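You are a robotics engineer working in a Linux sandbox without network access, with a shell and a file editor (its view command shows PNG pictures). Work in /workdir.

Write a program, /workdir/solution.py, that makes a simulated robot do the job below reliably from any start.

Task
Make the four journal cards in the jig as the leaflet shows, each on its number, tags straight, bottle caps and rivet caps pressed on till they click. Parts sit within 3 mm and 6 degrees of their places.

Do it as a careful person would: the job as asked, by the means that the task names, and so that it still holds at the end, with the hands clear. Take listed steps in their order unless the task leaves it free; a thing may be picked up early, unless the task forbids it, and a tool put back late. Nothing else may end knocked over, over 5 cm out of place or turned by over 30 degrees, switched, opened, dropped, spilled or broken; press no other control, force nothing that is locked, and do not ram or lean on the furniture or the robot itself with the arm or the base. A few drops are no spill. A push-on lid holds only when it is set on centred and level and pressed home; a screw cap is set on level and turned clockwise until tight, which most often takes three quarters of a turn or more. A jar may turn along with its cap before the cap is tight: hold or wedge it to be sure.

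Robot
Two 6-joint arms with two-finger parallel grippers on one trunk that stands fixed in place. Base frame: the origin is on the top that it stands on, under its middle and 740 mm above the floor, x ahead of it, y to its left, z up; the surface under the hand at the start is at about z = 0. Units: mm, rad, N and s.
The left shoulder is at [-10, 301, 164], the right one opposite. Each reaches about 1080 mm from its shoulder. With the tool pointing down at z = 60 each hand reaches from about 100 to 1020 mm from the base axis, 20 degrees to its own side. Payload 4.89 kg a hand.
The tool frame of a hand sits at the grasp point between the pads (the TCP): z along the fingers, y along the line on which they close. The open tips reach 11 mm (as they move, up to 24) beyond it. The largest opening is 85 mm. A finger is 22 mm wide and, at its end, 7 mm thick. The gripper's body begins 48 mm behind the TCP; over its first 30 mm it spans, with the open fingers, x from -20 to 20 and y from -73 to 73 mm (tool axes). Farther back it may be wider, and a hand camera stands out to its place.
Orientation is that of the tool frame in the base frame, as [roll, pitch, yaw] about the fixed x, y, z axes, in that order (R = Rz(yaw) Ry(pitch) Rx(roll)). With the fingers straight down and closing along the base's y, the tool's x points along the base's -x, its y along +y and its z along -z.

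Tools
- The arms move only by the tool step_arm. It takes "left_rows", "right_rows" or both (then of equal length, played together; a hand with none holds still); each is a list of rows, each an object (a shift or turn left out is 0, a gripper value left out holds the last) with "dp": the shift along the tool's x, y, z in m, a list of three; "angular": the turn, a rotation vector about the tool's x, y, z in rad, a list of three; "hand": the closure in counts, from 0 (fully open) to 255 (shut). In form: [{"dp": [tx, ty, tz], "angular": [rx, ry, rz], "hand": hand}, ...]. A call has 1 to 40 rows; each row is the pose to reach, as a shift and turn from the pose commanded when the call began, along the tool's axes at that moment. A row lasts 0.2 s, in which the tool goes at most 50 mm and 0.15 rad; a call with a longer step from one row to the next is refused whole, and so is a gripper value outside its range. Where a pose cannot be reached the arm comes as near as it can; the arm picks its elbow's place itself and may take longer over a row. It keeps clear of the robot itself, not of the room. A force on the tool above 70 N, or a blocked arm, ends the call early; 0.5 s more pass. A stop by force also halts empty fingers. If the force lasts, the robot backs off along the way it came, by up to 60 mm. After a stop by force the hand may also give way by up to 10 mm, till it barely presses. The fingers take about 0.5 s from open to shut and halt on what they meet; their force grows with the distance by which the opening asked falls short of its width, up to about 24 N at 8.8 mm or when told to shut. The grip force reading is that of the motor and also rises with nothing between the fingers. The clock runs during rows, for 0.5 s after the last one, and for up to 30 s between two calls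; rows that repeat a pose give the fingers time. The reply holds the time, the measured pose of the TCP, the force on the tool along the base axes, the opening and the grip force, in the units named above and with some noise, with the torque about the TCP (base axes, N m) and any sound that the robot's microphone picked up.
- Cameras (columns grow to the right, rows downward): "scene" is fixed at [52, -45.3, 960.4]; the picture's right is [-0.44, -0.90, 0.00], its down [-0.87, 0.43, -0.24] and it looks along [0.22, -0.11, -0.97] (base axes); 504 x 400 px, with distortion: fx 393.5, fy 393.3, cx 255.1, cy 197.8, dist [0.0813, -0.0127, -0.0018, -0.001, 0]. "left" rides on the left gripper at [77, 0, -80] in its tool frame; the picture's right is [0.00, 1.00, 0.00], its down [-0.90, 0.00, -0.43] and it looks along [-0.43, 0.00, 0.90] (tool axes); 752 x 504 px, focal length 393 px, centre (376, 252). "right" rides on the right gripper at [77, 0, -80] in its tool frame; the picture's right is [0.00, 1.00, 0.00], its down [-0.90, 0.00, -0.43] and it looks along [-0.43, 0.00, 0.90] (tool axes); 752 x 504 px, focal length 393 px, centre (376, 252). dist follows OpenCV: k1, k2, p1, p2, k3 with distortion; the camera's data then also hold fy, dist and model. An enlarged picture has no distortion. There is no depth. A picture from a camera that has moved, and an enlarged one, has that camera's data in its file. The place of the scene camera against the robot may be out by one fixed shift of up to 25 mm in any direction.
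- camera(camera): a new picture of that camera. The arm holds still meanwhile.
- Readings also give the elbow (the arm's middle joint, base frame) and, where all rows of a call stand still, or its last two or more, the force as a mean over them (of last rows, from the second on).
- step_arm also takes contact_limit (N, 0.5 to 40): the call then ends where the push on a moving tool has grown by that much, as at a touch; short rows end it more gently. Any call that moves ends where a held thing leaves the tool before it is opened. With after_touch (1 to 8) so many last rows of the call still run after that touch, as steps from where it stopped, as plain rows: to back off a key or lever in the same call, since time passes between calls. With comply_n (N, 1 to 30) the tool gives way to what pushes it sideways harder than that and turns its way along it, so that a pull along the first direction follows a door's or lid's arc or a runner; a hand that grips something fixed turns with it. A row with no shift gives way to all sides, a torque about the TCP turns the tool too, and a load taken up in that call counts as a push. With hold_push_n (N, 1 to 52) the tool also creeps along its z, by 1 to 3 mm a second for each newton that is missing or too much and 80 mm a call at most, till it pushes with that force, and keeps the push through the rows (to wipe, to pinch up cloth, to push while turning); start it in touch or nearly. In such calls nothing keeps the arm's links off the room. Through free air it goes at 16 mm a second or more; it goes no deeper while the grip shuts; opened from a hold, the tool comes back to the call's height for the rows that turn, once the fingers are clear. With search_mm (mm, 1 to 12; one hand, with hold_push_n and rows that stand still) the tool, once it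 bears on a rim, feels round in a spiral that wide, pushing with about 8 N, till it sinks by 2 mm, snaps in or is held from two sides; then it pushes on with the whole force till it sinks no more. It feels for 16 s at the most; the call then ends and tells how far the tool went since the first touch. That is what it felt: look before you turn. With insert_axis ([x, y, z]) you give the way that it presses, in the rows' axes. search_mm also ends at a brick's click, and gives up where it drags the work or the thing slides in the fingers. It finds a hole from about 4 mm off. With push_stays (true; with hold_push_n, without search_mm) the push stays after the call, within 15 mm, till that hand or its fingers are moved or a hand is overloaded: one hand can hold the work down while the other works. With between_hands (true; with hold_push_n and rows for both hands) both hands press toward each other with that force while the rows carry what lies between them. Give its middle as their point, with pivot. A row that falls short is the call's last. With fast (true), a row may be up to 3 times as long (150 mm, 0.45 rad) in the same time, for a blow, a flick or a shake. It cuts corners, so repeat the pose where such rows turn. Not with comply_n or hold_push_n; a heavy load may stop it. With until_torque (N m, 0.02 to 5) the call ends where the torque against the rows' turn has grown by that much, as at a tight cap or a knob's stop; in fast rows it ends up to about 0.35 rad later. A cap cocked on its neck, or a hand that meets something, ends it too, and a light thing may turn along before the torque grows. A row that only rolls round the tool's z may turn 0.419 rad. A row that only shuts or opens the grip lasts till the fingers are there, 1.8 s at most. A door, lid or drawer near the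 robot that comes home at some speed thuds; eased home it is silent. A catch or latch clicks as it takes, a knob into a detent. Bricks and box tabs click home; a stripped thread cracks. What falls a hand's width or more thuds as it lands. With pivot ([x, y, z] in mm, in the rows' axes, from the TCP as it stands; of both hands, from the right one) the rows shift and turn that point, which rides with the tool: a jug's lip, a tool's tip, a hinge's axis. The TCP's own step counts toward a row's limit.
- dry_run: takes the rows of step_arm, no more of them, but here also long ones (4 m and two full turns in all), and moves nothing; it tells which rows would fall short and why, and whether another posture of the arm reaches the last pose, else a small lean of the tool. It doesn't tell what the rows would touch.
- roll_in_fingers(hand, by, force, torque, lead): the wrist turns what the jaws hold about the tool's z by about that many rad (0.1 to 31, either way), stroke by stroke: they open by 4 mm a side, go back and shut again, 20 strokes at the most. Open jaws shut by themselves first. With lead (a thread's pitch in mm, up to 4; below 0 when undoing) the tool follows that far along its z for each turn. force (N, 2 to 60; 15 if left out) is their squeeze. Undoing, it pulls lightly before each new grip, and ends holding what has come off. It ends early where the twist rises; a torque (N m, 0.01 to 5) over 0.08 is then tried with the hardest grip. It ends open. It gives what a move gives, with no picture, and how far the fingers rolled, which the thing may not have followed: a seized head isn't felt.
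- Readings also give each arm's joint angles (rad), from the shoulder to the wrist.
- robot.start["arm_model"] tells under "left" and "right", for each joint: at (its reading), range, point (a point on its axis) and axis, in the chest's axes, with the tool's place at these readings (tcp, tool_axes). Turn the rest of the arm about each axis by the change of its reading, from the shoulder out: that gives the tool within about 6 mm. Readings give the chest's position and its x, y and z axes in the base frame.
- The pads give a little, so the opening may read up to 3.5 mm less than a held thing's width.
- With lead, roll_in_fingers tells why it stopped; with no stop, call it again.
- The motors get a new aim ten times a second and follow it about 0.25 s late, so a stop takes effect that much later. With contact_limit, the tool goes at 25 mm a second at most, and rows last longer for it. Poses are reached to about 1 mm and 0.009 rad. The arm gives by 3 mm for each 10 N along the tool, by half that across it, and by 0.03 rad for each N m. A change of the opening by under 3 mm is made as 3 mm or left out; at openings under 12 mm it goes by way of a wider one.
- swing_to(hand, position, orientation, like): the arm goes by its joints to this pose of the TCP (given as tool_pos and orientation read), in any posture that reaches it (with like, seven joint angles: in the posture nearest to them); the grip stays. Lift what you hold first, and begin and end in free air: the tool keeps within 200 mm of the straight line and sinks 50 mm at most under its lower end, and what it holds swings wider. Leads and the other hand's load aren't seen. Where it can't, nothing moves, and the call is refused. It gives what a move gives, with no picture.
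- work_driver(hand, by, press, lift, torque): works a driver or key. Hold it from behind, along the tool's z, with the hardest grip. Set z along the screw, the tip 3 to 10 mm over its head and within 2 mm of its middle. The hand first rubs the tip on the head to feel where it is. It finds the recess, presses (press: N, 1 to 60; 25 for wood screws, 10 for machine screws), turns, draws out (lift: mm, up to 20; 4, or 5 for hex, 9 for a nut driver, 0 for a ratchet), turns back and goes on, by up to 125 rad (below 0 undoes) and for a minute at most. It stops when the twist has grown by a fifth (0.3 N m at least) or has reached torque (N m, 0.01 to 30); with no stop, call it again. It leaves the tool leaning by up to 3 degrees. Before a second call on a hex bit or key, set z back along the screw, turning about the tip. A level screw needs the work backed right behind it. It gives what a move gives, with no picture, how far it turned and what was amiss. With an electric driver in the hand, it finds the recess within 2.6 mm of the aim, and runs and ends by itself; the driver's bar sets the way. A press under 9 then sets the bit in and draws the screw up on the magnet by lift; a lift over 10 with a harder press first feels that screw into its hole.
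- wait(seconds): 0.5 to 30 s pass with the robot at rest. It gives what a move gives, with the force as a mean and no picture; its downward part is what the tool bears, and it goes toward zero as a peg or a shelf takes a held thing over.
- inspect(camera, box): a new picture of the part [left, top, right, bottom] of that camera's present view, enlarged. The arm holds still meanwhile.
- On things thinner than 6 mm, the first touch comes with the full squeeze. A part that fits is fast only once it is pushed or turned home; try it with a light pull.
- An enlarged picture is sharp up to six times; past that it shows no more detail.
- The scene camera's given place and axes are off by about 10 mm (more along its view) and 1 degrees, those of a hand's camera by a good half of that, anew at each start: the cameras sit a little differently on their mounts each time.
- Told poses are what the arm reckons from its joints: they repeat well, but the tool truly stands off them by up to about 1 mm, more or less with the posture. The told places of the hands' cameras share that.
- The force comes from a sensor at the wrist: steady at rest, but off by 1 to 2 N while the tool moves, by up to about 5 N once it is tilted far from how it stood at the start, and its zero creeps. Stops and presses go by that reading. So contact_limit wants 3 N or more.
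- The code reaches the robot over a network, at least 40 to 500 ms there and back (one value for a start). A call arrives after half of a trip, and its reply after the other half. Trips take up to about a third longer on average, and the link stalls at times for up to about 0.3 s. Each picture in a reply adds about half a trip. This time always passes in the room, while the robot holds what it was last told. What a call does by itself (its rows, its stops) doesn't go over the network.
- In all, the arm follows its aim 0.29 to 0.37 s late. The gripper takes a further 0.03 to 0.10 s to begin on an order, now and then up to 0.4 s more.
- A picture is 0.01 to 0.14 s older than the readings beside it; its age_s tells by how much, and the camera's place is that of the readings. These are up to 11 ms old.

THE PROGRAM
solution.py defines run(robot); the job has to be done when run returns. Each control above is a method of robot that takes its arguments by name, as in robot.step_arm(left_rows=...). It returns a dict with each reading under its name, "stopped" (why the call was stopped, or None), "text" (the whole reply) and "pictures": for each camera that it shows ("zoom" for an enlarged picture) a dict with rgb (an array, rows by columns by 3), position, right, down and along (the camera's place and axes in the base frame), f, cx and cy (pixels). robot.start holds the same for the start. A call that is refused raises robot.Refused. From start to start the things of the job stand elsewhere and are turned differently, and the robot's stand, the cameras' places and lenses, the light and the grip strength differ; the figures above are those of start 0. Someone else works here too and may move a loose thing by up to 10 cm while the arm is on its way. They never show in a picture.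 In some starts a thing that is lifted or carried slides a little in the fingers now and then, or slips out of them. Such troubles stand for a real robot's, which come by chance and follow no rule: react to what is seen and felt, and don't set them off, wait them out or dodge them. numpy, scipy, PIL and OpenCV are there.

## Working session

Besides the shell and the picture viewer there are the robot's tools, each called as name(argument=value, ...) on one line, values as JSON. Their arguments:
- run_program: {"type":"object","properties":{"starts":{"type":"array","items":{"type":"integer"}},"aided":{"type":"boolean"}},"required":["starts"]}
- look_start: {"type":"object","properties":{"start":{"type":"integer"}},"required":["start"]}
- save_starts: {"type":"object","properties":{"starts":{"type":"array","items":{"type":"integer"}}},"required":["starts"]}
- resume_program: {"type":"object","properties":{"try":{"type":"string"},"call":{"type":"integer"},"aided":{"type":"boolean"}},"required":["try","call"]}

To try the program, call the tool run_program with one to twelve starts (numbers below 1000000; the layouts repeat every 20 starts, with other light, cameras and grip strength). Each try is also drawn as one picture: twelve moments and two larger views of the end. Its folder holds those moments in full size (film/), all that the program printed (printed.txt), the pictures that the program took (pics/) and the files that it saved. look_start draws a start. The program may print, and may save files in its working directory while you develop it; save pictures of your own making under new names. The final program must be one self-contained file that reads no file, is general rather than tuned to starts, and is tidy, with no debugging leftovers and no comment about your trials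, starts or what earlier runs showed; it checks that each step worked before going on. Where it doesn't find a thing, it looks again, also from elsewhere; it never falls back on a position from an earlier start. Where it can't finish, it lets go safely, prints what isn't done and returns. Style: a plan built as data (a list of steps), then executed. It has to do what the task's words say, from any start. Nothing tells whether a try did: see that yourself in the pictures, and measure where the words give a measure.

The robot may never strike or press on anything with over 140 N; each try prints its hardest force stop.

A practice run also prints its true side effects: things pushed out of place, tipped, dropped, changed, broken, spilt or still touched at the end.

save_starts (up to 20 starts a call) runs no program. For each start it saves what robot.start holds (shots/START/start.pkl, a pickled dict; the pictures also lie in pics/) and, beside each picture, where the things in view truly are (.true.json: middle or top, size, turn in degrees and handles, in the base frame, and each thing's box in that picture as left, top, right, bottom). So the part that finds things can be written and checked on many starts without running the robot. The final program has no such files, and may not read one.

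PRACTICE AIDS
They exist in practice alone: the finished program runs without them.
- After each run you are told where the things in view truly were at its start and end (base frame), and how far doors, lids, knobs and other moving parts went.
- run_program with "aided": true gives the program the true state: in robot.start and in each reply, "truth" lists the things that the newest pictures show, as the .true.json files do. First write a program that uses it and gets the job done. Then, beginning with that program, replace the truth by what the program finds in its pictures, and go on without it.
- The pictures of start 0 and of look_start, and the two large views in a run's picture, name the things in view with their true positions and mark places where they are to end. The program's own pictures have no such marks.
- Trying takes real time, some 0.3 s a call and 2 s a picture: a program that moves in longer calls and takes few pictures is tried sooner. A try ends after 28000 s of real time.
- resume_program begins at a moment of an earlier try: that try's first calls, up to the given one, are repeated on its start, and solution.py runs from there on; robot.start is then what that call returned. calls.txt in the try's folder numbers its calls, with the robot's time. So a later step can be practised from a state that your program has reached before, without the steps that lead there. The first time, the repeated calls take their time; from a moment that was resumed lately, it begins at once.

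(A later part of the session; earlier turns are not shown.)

run_program(starts=[0,1,3,5,7,8,9,11,12,14,15,19], aided=true)

```text
start 0: the program ran to its end; ended at 10 s after 8 calls; force stops 0; side effects: none; picture: runs/013_start0/film.png
truly, at the start (base frame, mm): number eight card middle [284.0, 146.0, 23.0], turned -83.0 degrees; yellow daisy middle [316.0, -337.0, 19.0], turned -90.0 degrees; wish tag middle [353.0, 143.0, 19.0], turned -83.0 degrees; number five card middle [198.0, 136.0, 23.0], turned -83.0 degrees; white daisy middle [452.0, -337.0, 19.0], turned -90.0 degrees; wish tag middle [363.0, 54.0, 19.0], turned -83.0 degrees; number three card middle [297.0, 35.0, 23.0], turned -83.0 degrees; orange daisy middle [248.0, -337.0, 19.0], turned -90.0 degrees; wish tag middle [402.0, 149.0, 19.0], turned -83.0 degrees; number nine card middle [211.0, 25.0, 23.0], turned -83.0 degrees; pink daisy middle [384.0, -337.0, 19.0], turned -90.0 degrees; wish tag middle [413.0, 60.0, 19.0], turned -83.0 degrees; navy bottle cap middle [248.0, -403.0, 19.0], turned -90.0 degrees; brass rivet cap middle [285.0, -440.0, 14.0], turned -152.0 degrees; navy bottle cap middle [316.0, -403.0, 19.0], turned -90.0 degrees; brass rivet cap middle [290.0, -507.0, 5.0], turned -166.0 degrees
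truly, at the end (base frame, mm): number eight card middle [284.0, 146.0, 23.0], turned -83.0 degrees; yellow daisy middle [316.0, -337.0, 19.0], turned -90.0 degrees; wish tag middle [353.0, 143.0, 19.0], turned -83.0 degrees; number five card middle [198.0, 136.0, 23.0], turned -83.0 degrees; white daisy middle [452.0, -337.0, 19.0], turned -90.0 degrees; wish tag middle [363.0, 54.0, 19.0], turned -83.0 degrees; number three card middle [297.0, 35.0, 23.0], turned -83.0 degrees; orange daisy middle [248.0, -337.0, 19.0], turned -90.0 degrees; wish tag middle [402.0, 149.0, 19.0], turned -83.0 degrees; number nine card middle [211.0, 25.0, 23.0], turned -83.0 degrees; pink daisy middle [384.0, -337.0, 19.0], turned -90.0 degrees; wish tag middle [413.0, 60.0, 19.0], turned -83.0 degrees; navy bottle cap middle [248.0, -403.0, 19.0], turned -90.0 degrees; brass rivet cap middle [285.0, -440.0, 14.0], turned -152.0 degrees; navy bottle cap middle [316.0, -403.0, 19.0], turned -90.0 degrees; brass rivet cap middle [290.0, -507.0, 5.0], turned -166.0 degrees
right 11 [272.94581506  86.51101523]
left 14 [311.33262347  86.51101523]

start 1: the program ran to its end; ended at 10 s after 8 calls; force stops 0; side effects: none; picture: runs/013_start1/film.png
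truly, at the start (base frame, mm): number eight card middle [340.0, 145.0, 23.0], turned -85.0 degrees; yellow daisy middle [248.0, -324.0, 19.0], turned -95.0 degrees; wish tag middle [408.0, 140.0, 19.0], turned -85.0 degrees; number five card middle [254.0, 137.0, 23.0], turned -85.0 degrees; white daisy middle [383.0, -335.0, 19.0], turned -95.0 degrees; wish tag middle [416.0, 50.0, 19.0], turned -85.0 degrees; number three card middle [350.0, 33.0, 23.0], turned -85.0 degrees; orange daisy middle [180.0, -318.0, 19.0], turned -95.0 degrees; wish tag middle [458.0, 145.0, 19.0], turned -85.0 degrees; number nine card middle [264.0, 25.0, 23.0], turned -85.0 degrees; pink daisy middle [316.0, -329.0, 19.0], turned -95.0 degrees; wish tag middle [466.0, 55.0, 19.0], turned -85.0 degrees; navy bottle cap middle [175.0, -384.0, 19.0], turned -95.0 degrees; brass rivet cap middle [528.0, -420.0, 5.0], turned 73.0 degrees; navy bottle cap middle [242.0, -389.0, 19.0], turned -95.0 degrees; brass rivet cap middle [119.0, -160.0, 5.0], turned 22.0 degrees
truly, at the end (base frame, mm): number eight card middle [340.0, 145.0, 23.0], turned -85.0 degrees; yellow daisy middle [248.0, -324.0, 19.0], turned -95.0 degrees; wish tag middle [408.0, 140.0, 19.0], turned -85.0 degrees; number five card middle [254.0, 137.0, 23.0], turned -85.0 degrees; white daisy middle [383.0, -335.0, 19.0], turned -95.0 degrees; wish tag middle [416.0, 50.0, 19.0], turned -85.0 degrees; number three card middle [350.0, 33.0, 23.0], turned -85.0 degrees; orange daisy middle [180.0, -318.0, 19.0], turned -95.0 degrees; wish tag middle [458.0, 145.0, 19.0], turned -85.0 degrees; number nine card middle [264.0, 25.0, 23.0], turned -85.0 degrees; pink daisy middle [316.0, -329.0, 19.0], turned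 -95.0 degrees; wish tag middle [466.0, 55.0, 19.0], turned -85.0 degrees; navy bottle cap middle [175.0, -384.0, 19.0], turned -95.0 degrees; brass rivet cap middle [528.0, -420.0, 5.0], turned 73.0 degrees; navy bottle cap middle [242.0, -389.0, 19.0], turned -95.0 degrees; brass rivet cap middle [119.0, -160.0, 5.0], turned 22.0 degrees
right 11 [285.68177513  86.51101523]
left 13 [268.99965377  86.51101523]

start 3: the program ran to its end; ended at 11 s after 8 calls; force stops 0; side effects: none; picture: runs/013_start3/film.png
truly, at the start (base frame, mm): number eight card middle [279.0, 137.0, 23.0], turned -87.0 degrees; yellow daisy middle [316.0, -337.0, 19.0], turned -90.0 degrees; wish tag middle [347.0, 129.0, 19.0], turned -87.0 degrees; number five card middle [193.0, 133.0, 23.0], turned -87.0 degrees; white daisy middle [452.0, -337.0, 19.0], turned -90.0 degrees; wish tag middle [351.0, 39.0, 19.0], turned -87.0 degrees; number three card middle [284.0, 25.0, 23.0], turned -87.0 degrees; orange daisy middle [248.0, -337.0, 19.0], turned -90.0 degrees; wish tag middle [397.0, 131.0, 19.0], turned -87.0 degrees; number nine card middle [198.0, 21.0, 23.0], turned -87.0 degrees; pink daisy middle [384.0, -337.0, 19.0], turned -90.0 degrees; wish tag middle [401.0, 41.0, 19.0], turned -87.0 degrees; navy bottle cap middle [248.0, -403.0, 19.0], turned -90.0 degrees; brass rivet cap middle [493.0, -183.0, 5.0], turned 70.0 degrees; navy bottle cap middle [316.0, -403.0, 19.0], turned -90.0 degrees; brass rivet cap middle [490.0, -282.0, 5.0], turned -145.0 degrees
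truly, at the end (base frame, mm): number eight card middle [279.0, 137.0, 23.0], turned -87.0 degrees; yellow daisy middle [316.0, -337.0, 19.0], turned -90.0 degrees; wish tag middle [347.0, 129.0, 19.0], turned -87.0 degrees; number five card middle [193.0, 133.0, 23.0], turned -87.0 degrees; white daisy middle [452.0, -337.0, 19.0], turned -90.0 degrees; wish tag middle [351.0, 39.0, 19.0], turned -87.0 degrees; number three card middle [284.0, 25.0, 23.0], turned -87.0 degrees; orange daisy middle [248.0, -337.0, 19.0], turned -90.0 degrees; wish tag middle [397.0, 131.0, 19.0], turned -87.0 degrees; number nine card middle [198.0, 21.0, 23.0], turned -87.0 degrees; pink daisy middle [384.0, -337.0, 19.0], turned -90.0 degrees; wish tag middle [401.0, 41.0, 19.0], turned -87.0 degrees; navy bottle cap middle [248.0, -403.0, 19.0], turned -90.0 degrees; brass rivet cap middle [493.0, -183.0, 5.0], turned 70.0 degrees; navy bottle cap middle [316.0, -403.0, 19.0], turned -90.0 degrees; brass rivet cap middle [490.0, -282.0, 5.0], turned -145.0 degrees
right 12 [259.74322258  86.51101523]
left 14 [257.28999043  86.51101523]

start 5: the program ran to its end; ended at 14 s after 8 calls; force stops 0; side effects: none; picture: runs/013_start5/film.png
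truly, at the start (base frame, mm): number eight card middle [312.0, -45.0, 23.0], turned -96.0 degrees; yellow daisy middle [325.0, -563.0, 19.0], turned -85.0 degrees; wish tag middle [378.0, -63.0, 19.0], turned -96.0 degrees; number five card middle [226.0, -37.0, 23.0], turned -96.0 degrees; white daisy middle [460.0, -551.0, 19.0], turned -85.0 degrees; wish tag middle [369.0, -153.0, 19.0], turned -96.0 degrees; number three card middle [301.0, -157.0, 23.0], turned -96.0 degrees; orange daisy middle [257.0, -569.0, 19.0], turned -85.0 degrees; wish tag middle [428.0, -68.0, 19.0], turned -96.0 degrees; number nine card middle [215.0, -148.0, 23.0], turned -96.0 degrees; pink daisy middle [392.0, -557.0, 19.0], turned -85.0 degrees; wish tag middle [419.0, -158.0, 19.0], turned -96.0 degrees; navy bottle cap middle [263.0, -635.0, 19.0], turned -85.0 degrees; brass rivet cap middle [420.0, -671.0, 14.0], turned -95.0 degrees; navy bottle cap middle [330.0, -629.0, 19.0], turned -85.0 degrees; brass rivet cap middle [147.0, -638.0, 5.0], turned -38.0 degrees
truly, at the end (base frame, mm): number eight card middle [312.0, -45.0, 23.0], turned -96.0 degrees; yellow daisy middle [325.0, -563.0, 19.0], turned -85.0 degrees; wish tag middle [378.0, -63.0, 19.0], turned -96.0 degrees; number five card middle [226.0, -37.0, 23.0], turned -96.0 degrees; white daisy middle [460.0, -551.0, 19.0], turned -85.0 degrees; wish tag middle [369.0, -153.0, 19.0], turned -96.0 degrees; number three card middle [301.0, -157.0, 23.0], turned -96.0 degrees; orange daisy middle [257.0, -569.0, 19.0], turned -85.0 degrees; wish tag middle [428.0, -68.0, 19.0], turned -96.0 degrees; number nine card middle [215.0, -148.0, 23.0], turned -96.0 degrees; pink daisy middle [392.0, -557.0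, 19.0], turned -85.0 degrees; wish tag middle [419.0, -158.0, 19.0], turned -96.0 degrees; navy bottle cap middle [263.0, -635.0, 19.0], turned -85.0 degrees; brass rivet cap middle [420.0, -671.0, 14.0], turned -95.0 degrees; navy bottle cap middle [330.0, -629.0, 19.0], turned -85.0 degrees; brass rivet cap middle [147.0, -638.0, 5.0], turned -38.0 degrees
right 20 [242.52819072  76.68482718]
left 15 [338.5624229   86.51101523]

start 7: the program ran to its end; ended at 10 s after 8 calls; force stops 0; side effects: none; picture: runs/013_start7/film.png
truly, at the start (base frame, mm): number eight card middle [347.0, 150.0, 23.0], turned -94.0 degrees; yellow daisy middle [325.0, -324.0, 19.0], turned -92.0 degrees; wish tag middle [415.0, 135.0, 19.0], turned -94.0 degrees; number five card middle [262.0, 156.0, 23.0], turned -94.0 degrees; white daisy middle [461.0, -329.0, 19.0], turned -92.0 degrees; wish tag middle [409.0, 45.0, 19.0], turned -94.0 degrees; number three card middle [340.0, 38.0, 23.0], turned -94.0 degrees; orange daisy middle [257.0, -322.0, 19.0], turned -92.0 degrees; wish tag middle [464.0, 131.0, 19.0], turned -94.0 degrees; number nine card middle [254.0, 44.0, 23.0], turned -94.0 degrees; pink daisy middle [393.0, -327.0, 19.0], turned -92.0 degrees; wish tag middle [458.0, 41.0, 19.0], turned -94.0 degrees; navy bottle cap middle [255.0, -388.0, 19.0], turned -92.0 degrees; brass rivet cap middle [163.0, -195.0, 5.0], turned -20.0 degrees; navy bottle cap middle [323.0, -390.0, 19.0], turned -92.0 degrees; brass rivet cap middle [445.0, -525.0, 5.0], turned 75.0 degrees
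truly, at the end (base frame, mm): number eight card middle [347.0, 150.0, 23.0], turned -94.0 degrees; yellow daisy middle [325.0, -324.0, 19.0], turned -92.0 degrees; wish tag middle [415.0, 135.0, 19.0], turned -94.0 degrees; number five card middle [262.0, 156.0, 23.0], turned -94.0 degrees; white daisy middle [461.0, -329.0, 19.0], turned -92.0 degrees; wish tag middle [409.0, 45.0, 19.0], turned -94.0 degrees; number three card middle [340.0, 38.0, 23.0], turned -94.0 degrees; orange daisy middle [257.0, -322.0, 19.0], turned -92.0 degrees; wish tag middle [464.0, 131.0, 19.0], turned -94.0 degrees; number nine card middle [254.0, 44.0, 23.0], turned -94.0 degrees; pink daisy middle [393.0, -327.0, 19.0], turned -92.0 degrees; wish tag middle [458.0, 41.0, 19.0], turned -94.0 degrees; navy bottle cap middle [255.0, -388.0, 19.0], turned -92.0 degrees; brass rivet cap middle [163.0, -195.0, 5.0], turned -20.0 degrees; navy bottle cap middle [323.0, -390.0, 19.0], turned -92.0 degrees; brass rivet cap middle [445.0, -525.0, 5.0], turned 75.0 degrees
right 11 [274.38059849  86.51101523]
left 14 [305.66833184  86.51101523]

start 8: the program ran to its end; ended at 15 s after 8 calls; force stops 0; side effects: none; picture: runs/013_start8/film.png
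truly, at the start (base frame, mm): number eight card middle [314.0, -144.0, 23.0], turned -94.0 degrees; yellow daisy middle [235.0, -652.0, 19.0], turned -96.0 degrees; wish tag middle [381.0, -160.0, 19.0], turned -94.0 degrees; number five card middle [228.0, -138.0, 23.0], turned -94.0 degrees; white daisy middle [370.0, -667.0, 19.0], turned -96.0 degrees; wish tag middle [374.0, -250.0, 19.0], turned -94.0 degrees; number three card middle [306.0, -256.0, 23.0], turned -94.0 degrees; orange daisy middle [167.0, -645.0, 19.0], turned -96.0 degrees; wish tag middle [431.0, -164.0, 19.0], turned -94.0 degrees; number nine card middle [220.0, -250.0, 23.0], turned -94.0 degrees; pink daisy middle [302.0, -660.0, 19.0], turned -96.0 degrees; wish tag middle [424.0, -254.0, 19.0], turned -94.0 degrees; navy bottle cap middle [160.0, -711.0, 19.0], turned -96.0 degrees; brass rivet cap middle [212.0, -425.0, 5.0], turned -17.0 degrees; navy bottle cap middle [227.0, -718.0, 19.0], turned -96.0 degrees; brass rivet cap middle [442.0, -665.0, 5.0], turned -108.0 degrees
truly, at the end (base frame, mm): number eight card middle [314.0, -144.0, 23.0], turned -94.0 degrees; yellow daisy middle [235.0, -652.0, 19.0], turned -96.0 degrees; wish tag middle [381.0, -160.0, 19.0], turned -94.0 degrees; number five card middle [228.0, -138.0, 23.0], turned -94.0 degrees; white daisy middle [370.0, -667.0, 19.0], turned -96.0 degrees; wish tag middle [374.0, -250.0, 19.0], turned -94.0 degrees; number three card middle [306.0, -256.0, 23.0], turned -94.0 degrees; orange daisy middle [167.0, -645.0, 19.0], turned -96.0 degrees; wish tag middle [431.0, -164.0, 19.0], turned -94.0 degrees; number nine card middle [220.0, -250.0, 23.0], turned -94.0 degrees; pink daisy middle [302.0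, -660.0, 19.0], turned -96.0 degrees; wish tag middle [424.0, -254.0, 19.0], turned -94.0 degrees; navy bottle cap middle [160.0, -711.0, 19.0], turned -96.0 degrees; brass rivet cap middle [212.0, -425.0, 5.0], turned -17.0 degrees; navy bottle cap middle [227.0, -718.0, 19.0], turned -96.0 degrees; brass rivet cap middle [442.0, -665.0, 5.0], turned -108.0 degrees
right 20 [238.37767443  76.83395097]
left 15 [305.12794834  86.51101523]

start 9: the program ran to its end; ended at 13 s after 8 calls; force stops 0; side effects: none; picture: runs/013_start9/film.png
truly, at the start (base frame, mm): number eight card middle [365.0, -59.0, 23.0], turned -94.0 degrees; yellow daisy middle [335.0, -565.0, 19.0], turned -90.0 degrees; wish tag middle [432.0, -74.0, 19.0], turned -94.0 degrees; number five card middle [280.0, -52.0, 23.0], turned -94.0 degrees; white daisy middle [471.0, -564.0, 19.0], turned -90.0 degrees; wish tag middle [426.0, -164.0, 19.0], turned -94.0 degrees; number three card middle [357.0, -170.0, 23.0], turned -94.0 degrees; orange daisy middle [267.0, -566.0, 19.0], turned -90.0 degrees; wish tag middle [482.0, -78.0, 19.0], turned -94.0 degrees; number nine card middle [271.0, -164.0, 23.0], turned -94.0 degrees; pink daisy middle [403.0, -565.0, 19.0], turned -90.0 degrees; wish tag middle [476.0, -168.0, 19.0], turned -94.0 degrees; navy bottle cap middle [267.0, -632.0, 19.0], turned -90.0 degrees; brass rivet cap middle [567.0, -673.0, 5.0], turned -81.0 degrees; navy bottle cap middle [335.0, -631.0, 19.0], turned -90.0 degrees; brass rivet cap middle [308.0, -670.0, 14.0], turned 58.0 degrees
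truly, at the end (base frame, mm): number eight card middle [365.0, -59.0, 23.0], turned -94.0 degrees; yellow daisy middle [335.0, -565.0, 19.0], turned -90.0 degrees; wish tag middle [432.0, -74.0, 19.0], turned -94.0 degrees; number five card middle [280.0, -52.0, 23.0], turned -94.0 degrees; white daisy middle [471.0, -564.0, 19.0], turned -90.0 degrees; wish tag middle [426.0, -164.0, 19.0], turned -94.0 degrees; number three card middle [357.0, -170.0, 23.0], turned -94.0 degrees; orange daisy middle [267.0, -566.0, 19.0], turned -90.0 degrees; wish tag middle [482.0, -78.0, 19.0], turned -94.0 degrees; number nine card middle [271.0, -164.0, 23.0], turned -94.0 degrees; pink daisy middle [403.0, -565.0, 19.0], turned -90.0 degrees; wish tag middle [476.0, -168.0, 19.0], turned -94.0 degrees; navy bottle cap middle [267.0, -632.0, 19.0], turned -90.0 degrees; brass rivet cap middle [567.0, -673.0, 5.0], turned -81.0 degrees; navy bottle cap middle [335.0, -631.0, 19.0], turned -90.0 degrees; brass rivet cap middle [308.0, -670.0, 14.0], turned 58.0 degrees
right 20 [280.00413435  80.8761136 ]
left 14 [318.11833888  86.51101523]

start 11: the program ran to its end; ended at 12 s after 8 calls; force stops 0; side effects: none; picture: runs/013_start11/film.png
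truly, at the start (base frame, mm): number eight card middle [355.0, -151.0, 23.0], turned -88.0 degrees; yellow daisy middle [316.0, -637.0, 19.0], turned -90.0 degrees; wish tag middle [423.0, -160.0, 19.0], turned -88.0 degrees; number five card middle [269.0, -154.0, 23.0], turned -88.0 degrees; white daisy middle [452.0, -637.0, 19.0], turned -90.0 degrees; wish tag middle [426.0, -250.0, 19.0], turned -88.0 degrees; number three card middle [359.0, -263.0, 23.0], turned -88.0 degrees; orange daisy middle [248.0, -637.0, 19.0], turned -90.0 degrees; wish tag middle [473.0, -159.0, 19.0], turned -88.0 degrees; number nine card middle [273.0, -266.0, 23.0], turned -88.0 degrees; pink daisy middle [384.0, -637.0, 19.0], turned -90.0 degrees; wish tag middle [476.0, -249.0, 19.0], turned -88.0 degrees; navy bottle cap middle [248.0, -703.0, 19.0], turned -90.0 degrees; brass rivet cap middle [465.0, -583.0, 5.0], turned 103.0 degrees; navy bottle cap middle [316.0, -703.0, 19.0], turned -90.0 degrees; brass rivet cap middle [173.0, -717.0, 5.0], turned -175.0 degrees
truly, at the end (base frame, mm): number eight card middle [355.0, -151.0, 23.0], turned -88.0 degrees; yellow daisy middle [316.0, -637.0, 19.0], turned -90.0 degrees; wish tag middle [423.0, -160.0, 19.0], turned -88.0 degrees; number five card middle [269.0, -154.0, 23.0], turned -88.0 degrees; white daisy middle [452.0, -637.0, 19.0], turned -90.0 degrees; wish tag middle [426.0, -250.0, 19.0], turned -88.0 degrees; number three card middle [359.0, -263.0, 23.0], turned -88.0 degrees; orange daisy middle [248.0, -637.0, 19.0], turned -90.0 degrees; wish tag middle [473.0, -159.0, 19.0], turned -88.0 degrees; number nine card middle [273.0, -266.0, 23.0], turned -88.0 degrees; pink daisy middle [384.0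, -637.0, 19.0], turned -90.0 degrees; wish tag middle [476.0, -249.0, 19.0], turned -88.0 degrees; navy bottle cap middle [248.0, -703.0, 19.0], turned -90.0 degrees; brass rivet cap middle [465.0, -583.0, 5.0], turned 103.0 degrees; navy bottle cap middle [316.0, -703.0, 19.0], turned -90.0 degrees; brass rivet cap middle [173.0, -717.0, 5.0], turned -175.0 degrees
right 16 [193.22266559  84.90978289]
left 15 [318.78240715  86.51101523]

start 12: the program ran to its end; ended at 10 s after 8 calls; force stops 0; side effects: none; picture: runs/013_start12/film.png
truly, at the start (base frame, mm): number eight card middle [371.0, 137.0, 23.0], turned -90.0 degrees; yellow daisy middle [296.0, -358.0, 19.0], turned -87.0 degrees; wish tag middle [439.0, 126.0, 19.0], turned -90.0 degrees; number five card middle [285.0, 137.0, 23.0], turned -90.0 degrees; white daisy middle [432.0, -351.0, 19.0], turned -87.0 degrees; wish tag middle [439.0, 36.0, 19.0], turned -90.0 degrees; number three card middle [371.0, 25.0, 23.0], turned -90.0 degrees; orange daisy middle [228.0, -361.0, 19.0], turned -87.0 degrees; wish tag middle [489.0, 126.0, 19.0], turned -90.0 degrees; number nine card middle [285.0, 25.0, 23.0], turned -90.0 degrees; pink daisy middle [364.0, -354.0, 19.0], turned -87.0 degrees; wish tag middle [489.0, 36.0, 19.0], turned -90.0 degrees; navy bottle cap middle [231.0, -427.0, 19.0], turned -87.0 degrees; navy bottle cap middle [299.0, -424.0, 19.0], turned -87.0 degrees; brass rivet cap middle [593.0, -434.0, 5.0], turned 72.0 degrees; navy bottle cap middle [367.0, -420.0, 19.0], turned -87.0 degrees
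truly, at the end (base frame, mm): number eight card middle [371.0, 137.0, 23.0], turned -90.0 degrees; yellow daisy middle [296.0, -358.0, 19.0], turned -87.0 degrees; wish tag middle [439.0, 126.0, 19.0], turned -90.0 degrees; number five card middle [285.0, 137.0, 23.0], turned -90.0 degrees; white daisy middle [432.0, -351.0, 19.0], turned -87.0 degrees; wish tag middle [439.0, 36.0, 19.0], turned -90.0 degrees; number three card middle [371.0, 25.0, 23.0], turned -90.0 degrees; orange daisy middle [228.0, -361.0, 19.0], turned -87.0 degrees; wish tag middle [489.0, 126.0, 19.0], turned -90.0 degrees; number nine card middle [285.0, 25.0, 23.0], turned -90.0 degrees; pink daisy middle [364.0, -354.0, 19.0], turned -87.0 degrees; wish tag middle [489.0, 36.0, 19.0], turned -90.0 degrees; navy bottle cap middle [231.0, -427.0, 19.0], turned -87.0 degrees; brass rivet cap middle [173.0, -199.0, 5.0], turned -7.0 degrees; navy bottle cap middle [299.0, -424.0, 19.0], turned -87.0 degrees; brass rivet cap middle [593.0, -434.0, 5.0], turned 72.0 degrees
right 9 [293.69271974  86.42879131]
left 15 [242.22249743  86.51101523]

start 14: the program ran to its end; ended at 14 s after 8 calls; force stops 0; side effects: none; picture: runs/013_start14/film.png
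truly, at the start (base frame, mm): number eight card middle [322.0, -150.0, 23.0], turned -92.0 degrees; yellow daisy middle [316.0, -637.0, 19.0], turned -90.0 degrees; wish tag middle [389.0, -163.0, 19.0], turned -92.0 degrees; number five card middle [236.0, -148.0, 23.0], turned -92.0 degrees; white daisy middle [452.0, -637.0, 19.0], turned -90.0 degrees; wish tag middle [387.0, -253.0, 19.0], turned -92.0 degrees; number three card middle [318.0, -262.0, 23.0], turned -92.0 degrees; orange daisy middle [248.0, -637.0, 19.0], turned -90.0 degrees; wish tag middle [439.0, -165.0, 19.0], turned -92.0 degrees; number nine card middle [232.0, -260.0, 23.0], turned -92.0 degrees; pink daisy middle [384.0, -637.0, 19.0], turned -90.0 degrees; wish tag middle [437.0, -255.0, 19.0], turned -92.0 degrees; navy bottle cap middle [248.0, -703.0, 19.0], turned -90.0 degrees; brass rivet cap middle [631.0, -759.0, 5.0], turned -12.0 degrees; navy bottle cap middle [316.0, -703.0, 19.0], turned -90.0 degrees; brass rivet cap middle [97.0, -611.0, 5.0], turned 71.0 degrees
truly, at the end (base frame, mm): number eight card middle [322.0, -150.0, 23.0], turned -92.0 degrees; yellow daisy middle [316.0, -637.0, 19.0], turned -90.0 degrees; wish tag middle [389.0, -163.0, 19.0], turned -92.0 degrees; number five card middle [236.0, -148.0, 23.0], turned -92.0 degrees; white daisy middle [452.0, -637.0, 19.0], turned -90.0 degrees; wish tag middle [387.0, -253.0, 19.0], turned -92.0 degrees; number three card middle [318.0, -262.0, 23.0], turned -92.0 degrees; orange daisy middle [248.0, -637.0, 19.0], turned -90.0 degrees; wish tag middle [439.0, -165.0, 19.0], turned -92.0 degrees; number nine card middle [232.0, -260.0, 23.0], turned -92.0 degrees; pink daisy middle [384.0,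 -637.0, 19.0], turned -90.0 degrees; wish tag middle [437.0, -255.0, 19.0], turned -92.0 degrees; navy bottle cap middle [248.0, -703.0, 19.0], turned -90.0 degrees; brass rivet cap middle [631.0, -759.0, 5.0], turned -12.0 degrees; navy bottle cap middle [316.0, -703.0, 19.0], turned -90.0 degrees; brass rivet cap middle [97.0, -611.0, 5.0], turned 71.0 degrees
right 20 [292.09080832  77.13443735]
left 15 [303.4611705   86.51101523]

start 15: the program ran to its end; ended at 9 s after 8 calls; force stops 0; side effects: none; picture: runs/013_start15/film.png
truly, at the start (base frame, mm): number eight card middle [350.0, 156.0, 23.0], turned -91.0 degrees; yellow daisy middle [301.0, -323.0, 19.0], turned -92.0 degrees; wish tag middle [418.0, 144.0, 19.0], turned -91.0 degrees; number five card middle [264.0, 157.0, 23.0], turned -91.0 degrees; white daisy middle [437.0, -329.0, 19.0], turned -92.0 degrees; wish tag middle [416.0, 54.0, 19.0], turned -91.0 degrees; number three card middle [348.0, 44.0, 23.0], turned -91.0 degrees; orange daisy middle [233.0, -321.0, 19.0], turned -92.0 degrees; wish tag middle [468.0, 143.0, 19.0], turned -91.0 degrees; number nine card middle [262.0, 45.0, 23.0], turned -91.0 degrees; pink daisy middle [369.0, -326.0, 19.0], turned -92.0 degrees; wish tag middle [466.0, 53.0, 19.0], turned -91.0 degrees; navy bottle cap middle [231.0, -387.0, 19.0], turned -92.0 degrees; brass rivet cap middle [612.0, -435.0, 5.0], turned 159.0 degrees; navy bottle cap middle [299.0, -389.0, 19.0], turned -92.0 degrees; brass rivet cap middle [226.0, -210.0, 5.0], turned 42.0 degrees
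truly, at the end (base frame, mm): number eight card middle [350.0, 156.0, 23.0], turned -91.0 degrees; yellow daisy middle [301.0, -323.0, 19.0], turned -92.0 degrees; wish tag middle [418.0, 144.0, 19.0], turned -91.0 degrees; number five card middle [264.0, 157.0, 23.0], turned -91.0 degrees; white daisy middle [437.0, -329.0, 19.0], turned -92.0 degrees; wish tag middle [416.0, 54.0, 19.0], turned -91.0 degrees; number three card middle [348.0, 44.0, 23.0], turned -91.0 degrees; orange daisy middle [233.0, -321.0, 19.0], turned -92.0 degrees; wish tag middle [468.0, 143.0, 19.0], turned -91.0 degrees; number nine card middle [262.0, 45.0, 23.0], turned -91.0 degrees; pink daisy middle [369.0, -326.0, 19.0], turned -92.0 degrees; wish tag middle [466.0, 53.0, 19.0], turned -91.0 degrees; navy bottle cap middle [231.0, -387.0, 19.0], turned -92.0 degrees; brass rivet cap middle [612.0, -435.0, 5.0], turned 159.0 degrees; navy bottle cap middle [299.0, -389.0, 19.0], turned -92.0 degrees; brass rivet cap middle [226.0, -210.0, 5.0], turned 42.0 degrees
right 10 [295.73202212  86.51101523]
left 14 [314.59103954  86.51101523]

start 19: the program ran to its end; ended at 10 s after 8 calls; force stops 0; side effects: none; picture: runs/013_start19/film.png
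truly, at the start (base frame, mm): number eight card middle [338.0, 146.0, 23.0], turned -93.0 degrees; yellow daisy middle [322.0, -346.0, 19.0], turned -91.0 degrees; wish tag middle [406.0, 132.0, 19.0], turned -93.0 degrees; number five card middle [252.0, 150.0, 23.0], turned -93.0 degrees; white daisy middle [458.0, -348.0, 19.0], turned -91.0 degrees; wish tag middle [402.0, 42.0, 19.0], turned -93.0 degrees; number three card middle [333.0, 35.0, 23.0], turned -93.0 degrees; orange daisy middle [254.0, -345.0, 19.0], turned -91.0 degrees; wish tag middle [456.0, 130.0, 19.0], turned -93.0 degrees; number nine card middle [247.0, 38.0, 23.0], turned -93.0 degrees; pink daisy middle [390.0, -347.0, 19.0], turned -91.0 degrees; wish tag middle [452.0, 40.0, 19.0], turned -93.0 degrees; navy bottle cap middle [253.0, -411.0, 19.0], turned -91.0 degrees; brass rivet cap middle [147.0, -124.0, 5.0], turned -132.0 degrees; navy bottle cap middle [321.0, -412.0, 19.0], turned -91.0 degrees; brass rivet cap middle [478.0, -476.0, 14.0], turned -137.0 degrees
truly, at the end (base frame, mm): number eight card middle [338.0, 146.0, 23.0], turned -93.0 degrees; yellow daisy middle [322.0, -346.0, 19.0], turned -91.0 degrees; wish tag middle [406.0, 132.0, 19.0], turned -93.0 degrees; number five card middle [252.0, 150.0, 23.0], turned -93.0 degrees; white daisy middle [458.0, -348.0, 19.0], turned -91.0 degrees; wish tag middle [402.0, 42.0, 19.0], turned -93.0 degrees; number three card middle [333.0, 35.0, 23.0], turned -93.0 degrees; orange daisy middle [254.0, -345.0, 19.0], turned -91.0 degrees; wish tag middle [456.0, 130.0, 19.0], turned -93.0 degrees; number nine card middle [247.0, 38.0, 23.0], turned -93.0 degrees; pink daisy middle [390.0, -347.0, 19.0], turned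 -91.0 degrees; wish tag middle [452.0, 40.0, 19.0], turned -93.0 degrees; navy bottle cap middle [253.0, -411.0, 19.0], turned -91.0 degrees; brass rivet cap middle [147.0, -124.0, 5.0], turned -132.0 degrees; navy bottle cap middle [321.0, -412.0, 19.0], turned -91.0 degrees; brass rivet cap middle [478.0, -476.0, 14.0], turned -137.0 degrees
right 10 [323.47920999  86.51101523]
left 15 [252.95438793  86.51101523]
```

```bash
cd /workdir; ls runs/013_start0/pics; python3 - <<'E'
import cv2,numpy as np
ims=[]
for i in (0,1,3,5,7,8,9,11,12,14,15,19):
    im=cv2.imread(f'runs/013_start{i}/pics/003_zoom.png'); ims.append(cv2.putText(cv2.resize(im,(640,429),interpolation=cv2.INTER_AREA),str(i),(5,25),0,1,(0,255,0),2))
cv2.imwrite('tmp/a.png',np.vstack([np.hstack(ims[i:i+3]) for i in range(0,12,3)]))
E
```

```text
000_left.json
000_left.png
000_right.json
000_right.png
000_scene.json
000_scene.png
003_zoom.json
003_zoom.png
007_zoom.json
007_zoom.png
008_zoom.json
008_zoom.png
009_scene.json
009_scene.png[ WARN:0@0.052] global loadsave.cpp:275 findDecoder imread_('runs/013_start5/pics/003_zoom.png'): can't open/read file: check file path/integrity
Traceback (most recent call last):
  File "<stdin>", line 4, in <module>
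cv2.error: OpenCV(4.12.0) /io/opencv/modules/imgproc/src/resize.cpp:4208: error: (-215:Assertion failed) !ssize.empty() in function 'resize'
```

View /workdir/tmp/a.png

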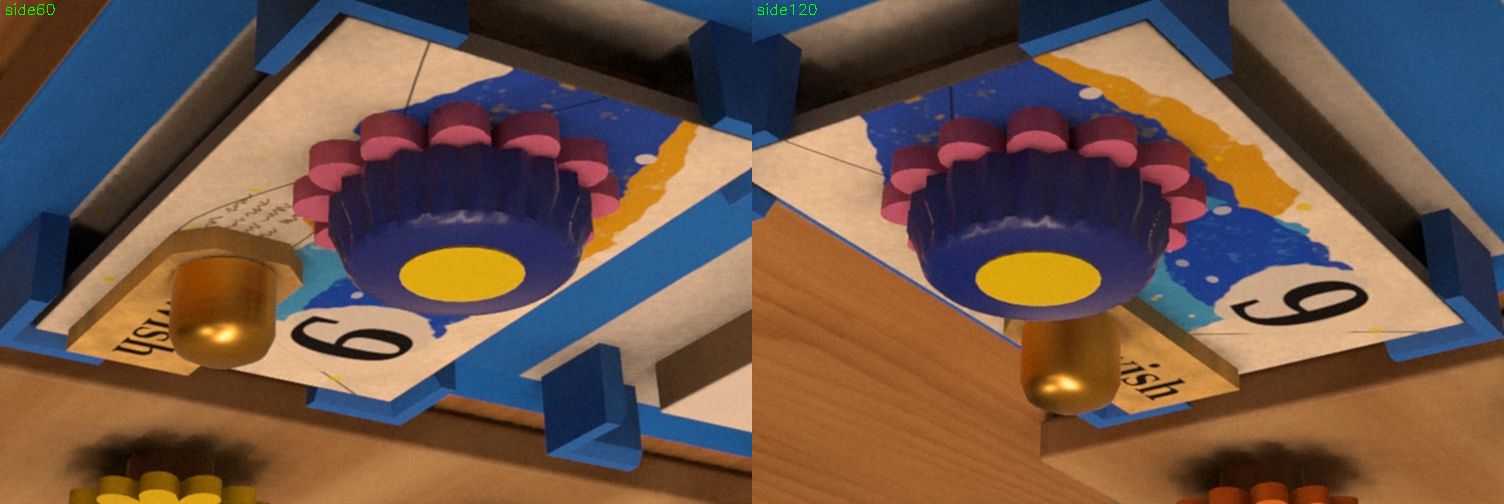

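```bash
cd /workdir; python3 - <<'E'
import cv2,numpy as np,glob
ims=[]
for i in (0,1,3,5,7,8,9,11,12,14,15,19):
    im=cv2.imread(sorted(glob.glob(f'runs/013_start{i}/pics/*_zoom.png'))[0]); ims.append(cv2.putText(cv2.resize(im,(640,429),interpolation=cv2.INTER_AREA),str(i),(5,25),0,1,(0,255,0),2))
cv2.imwrite('tmp/a.png',np.vstack([np.hstack(ims[i:i+3]) for i in range(0,12,3)]))
E
```

```text
(no output)
```

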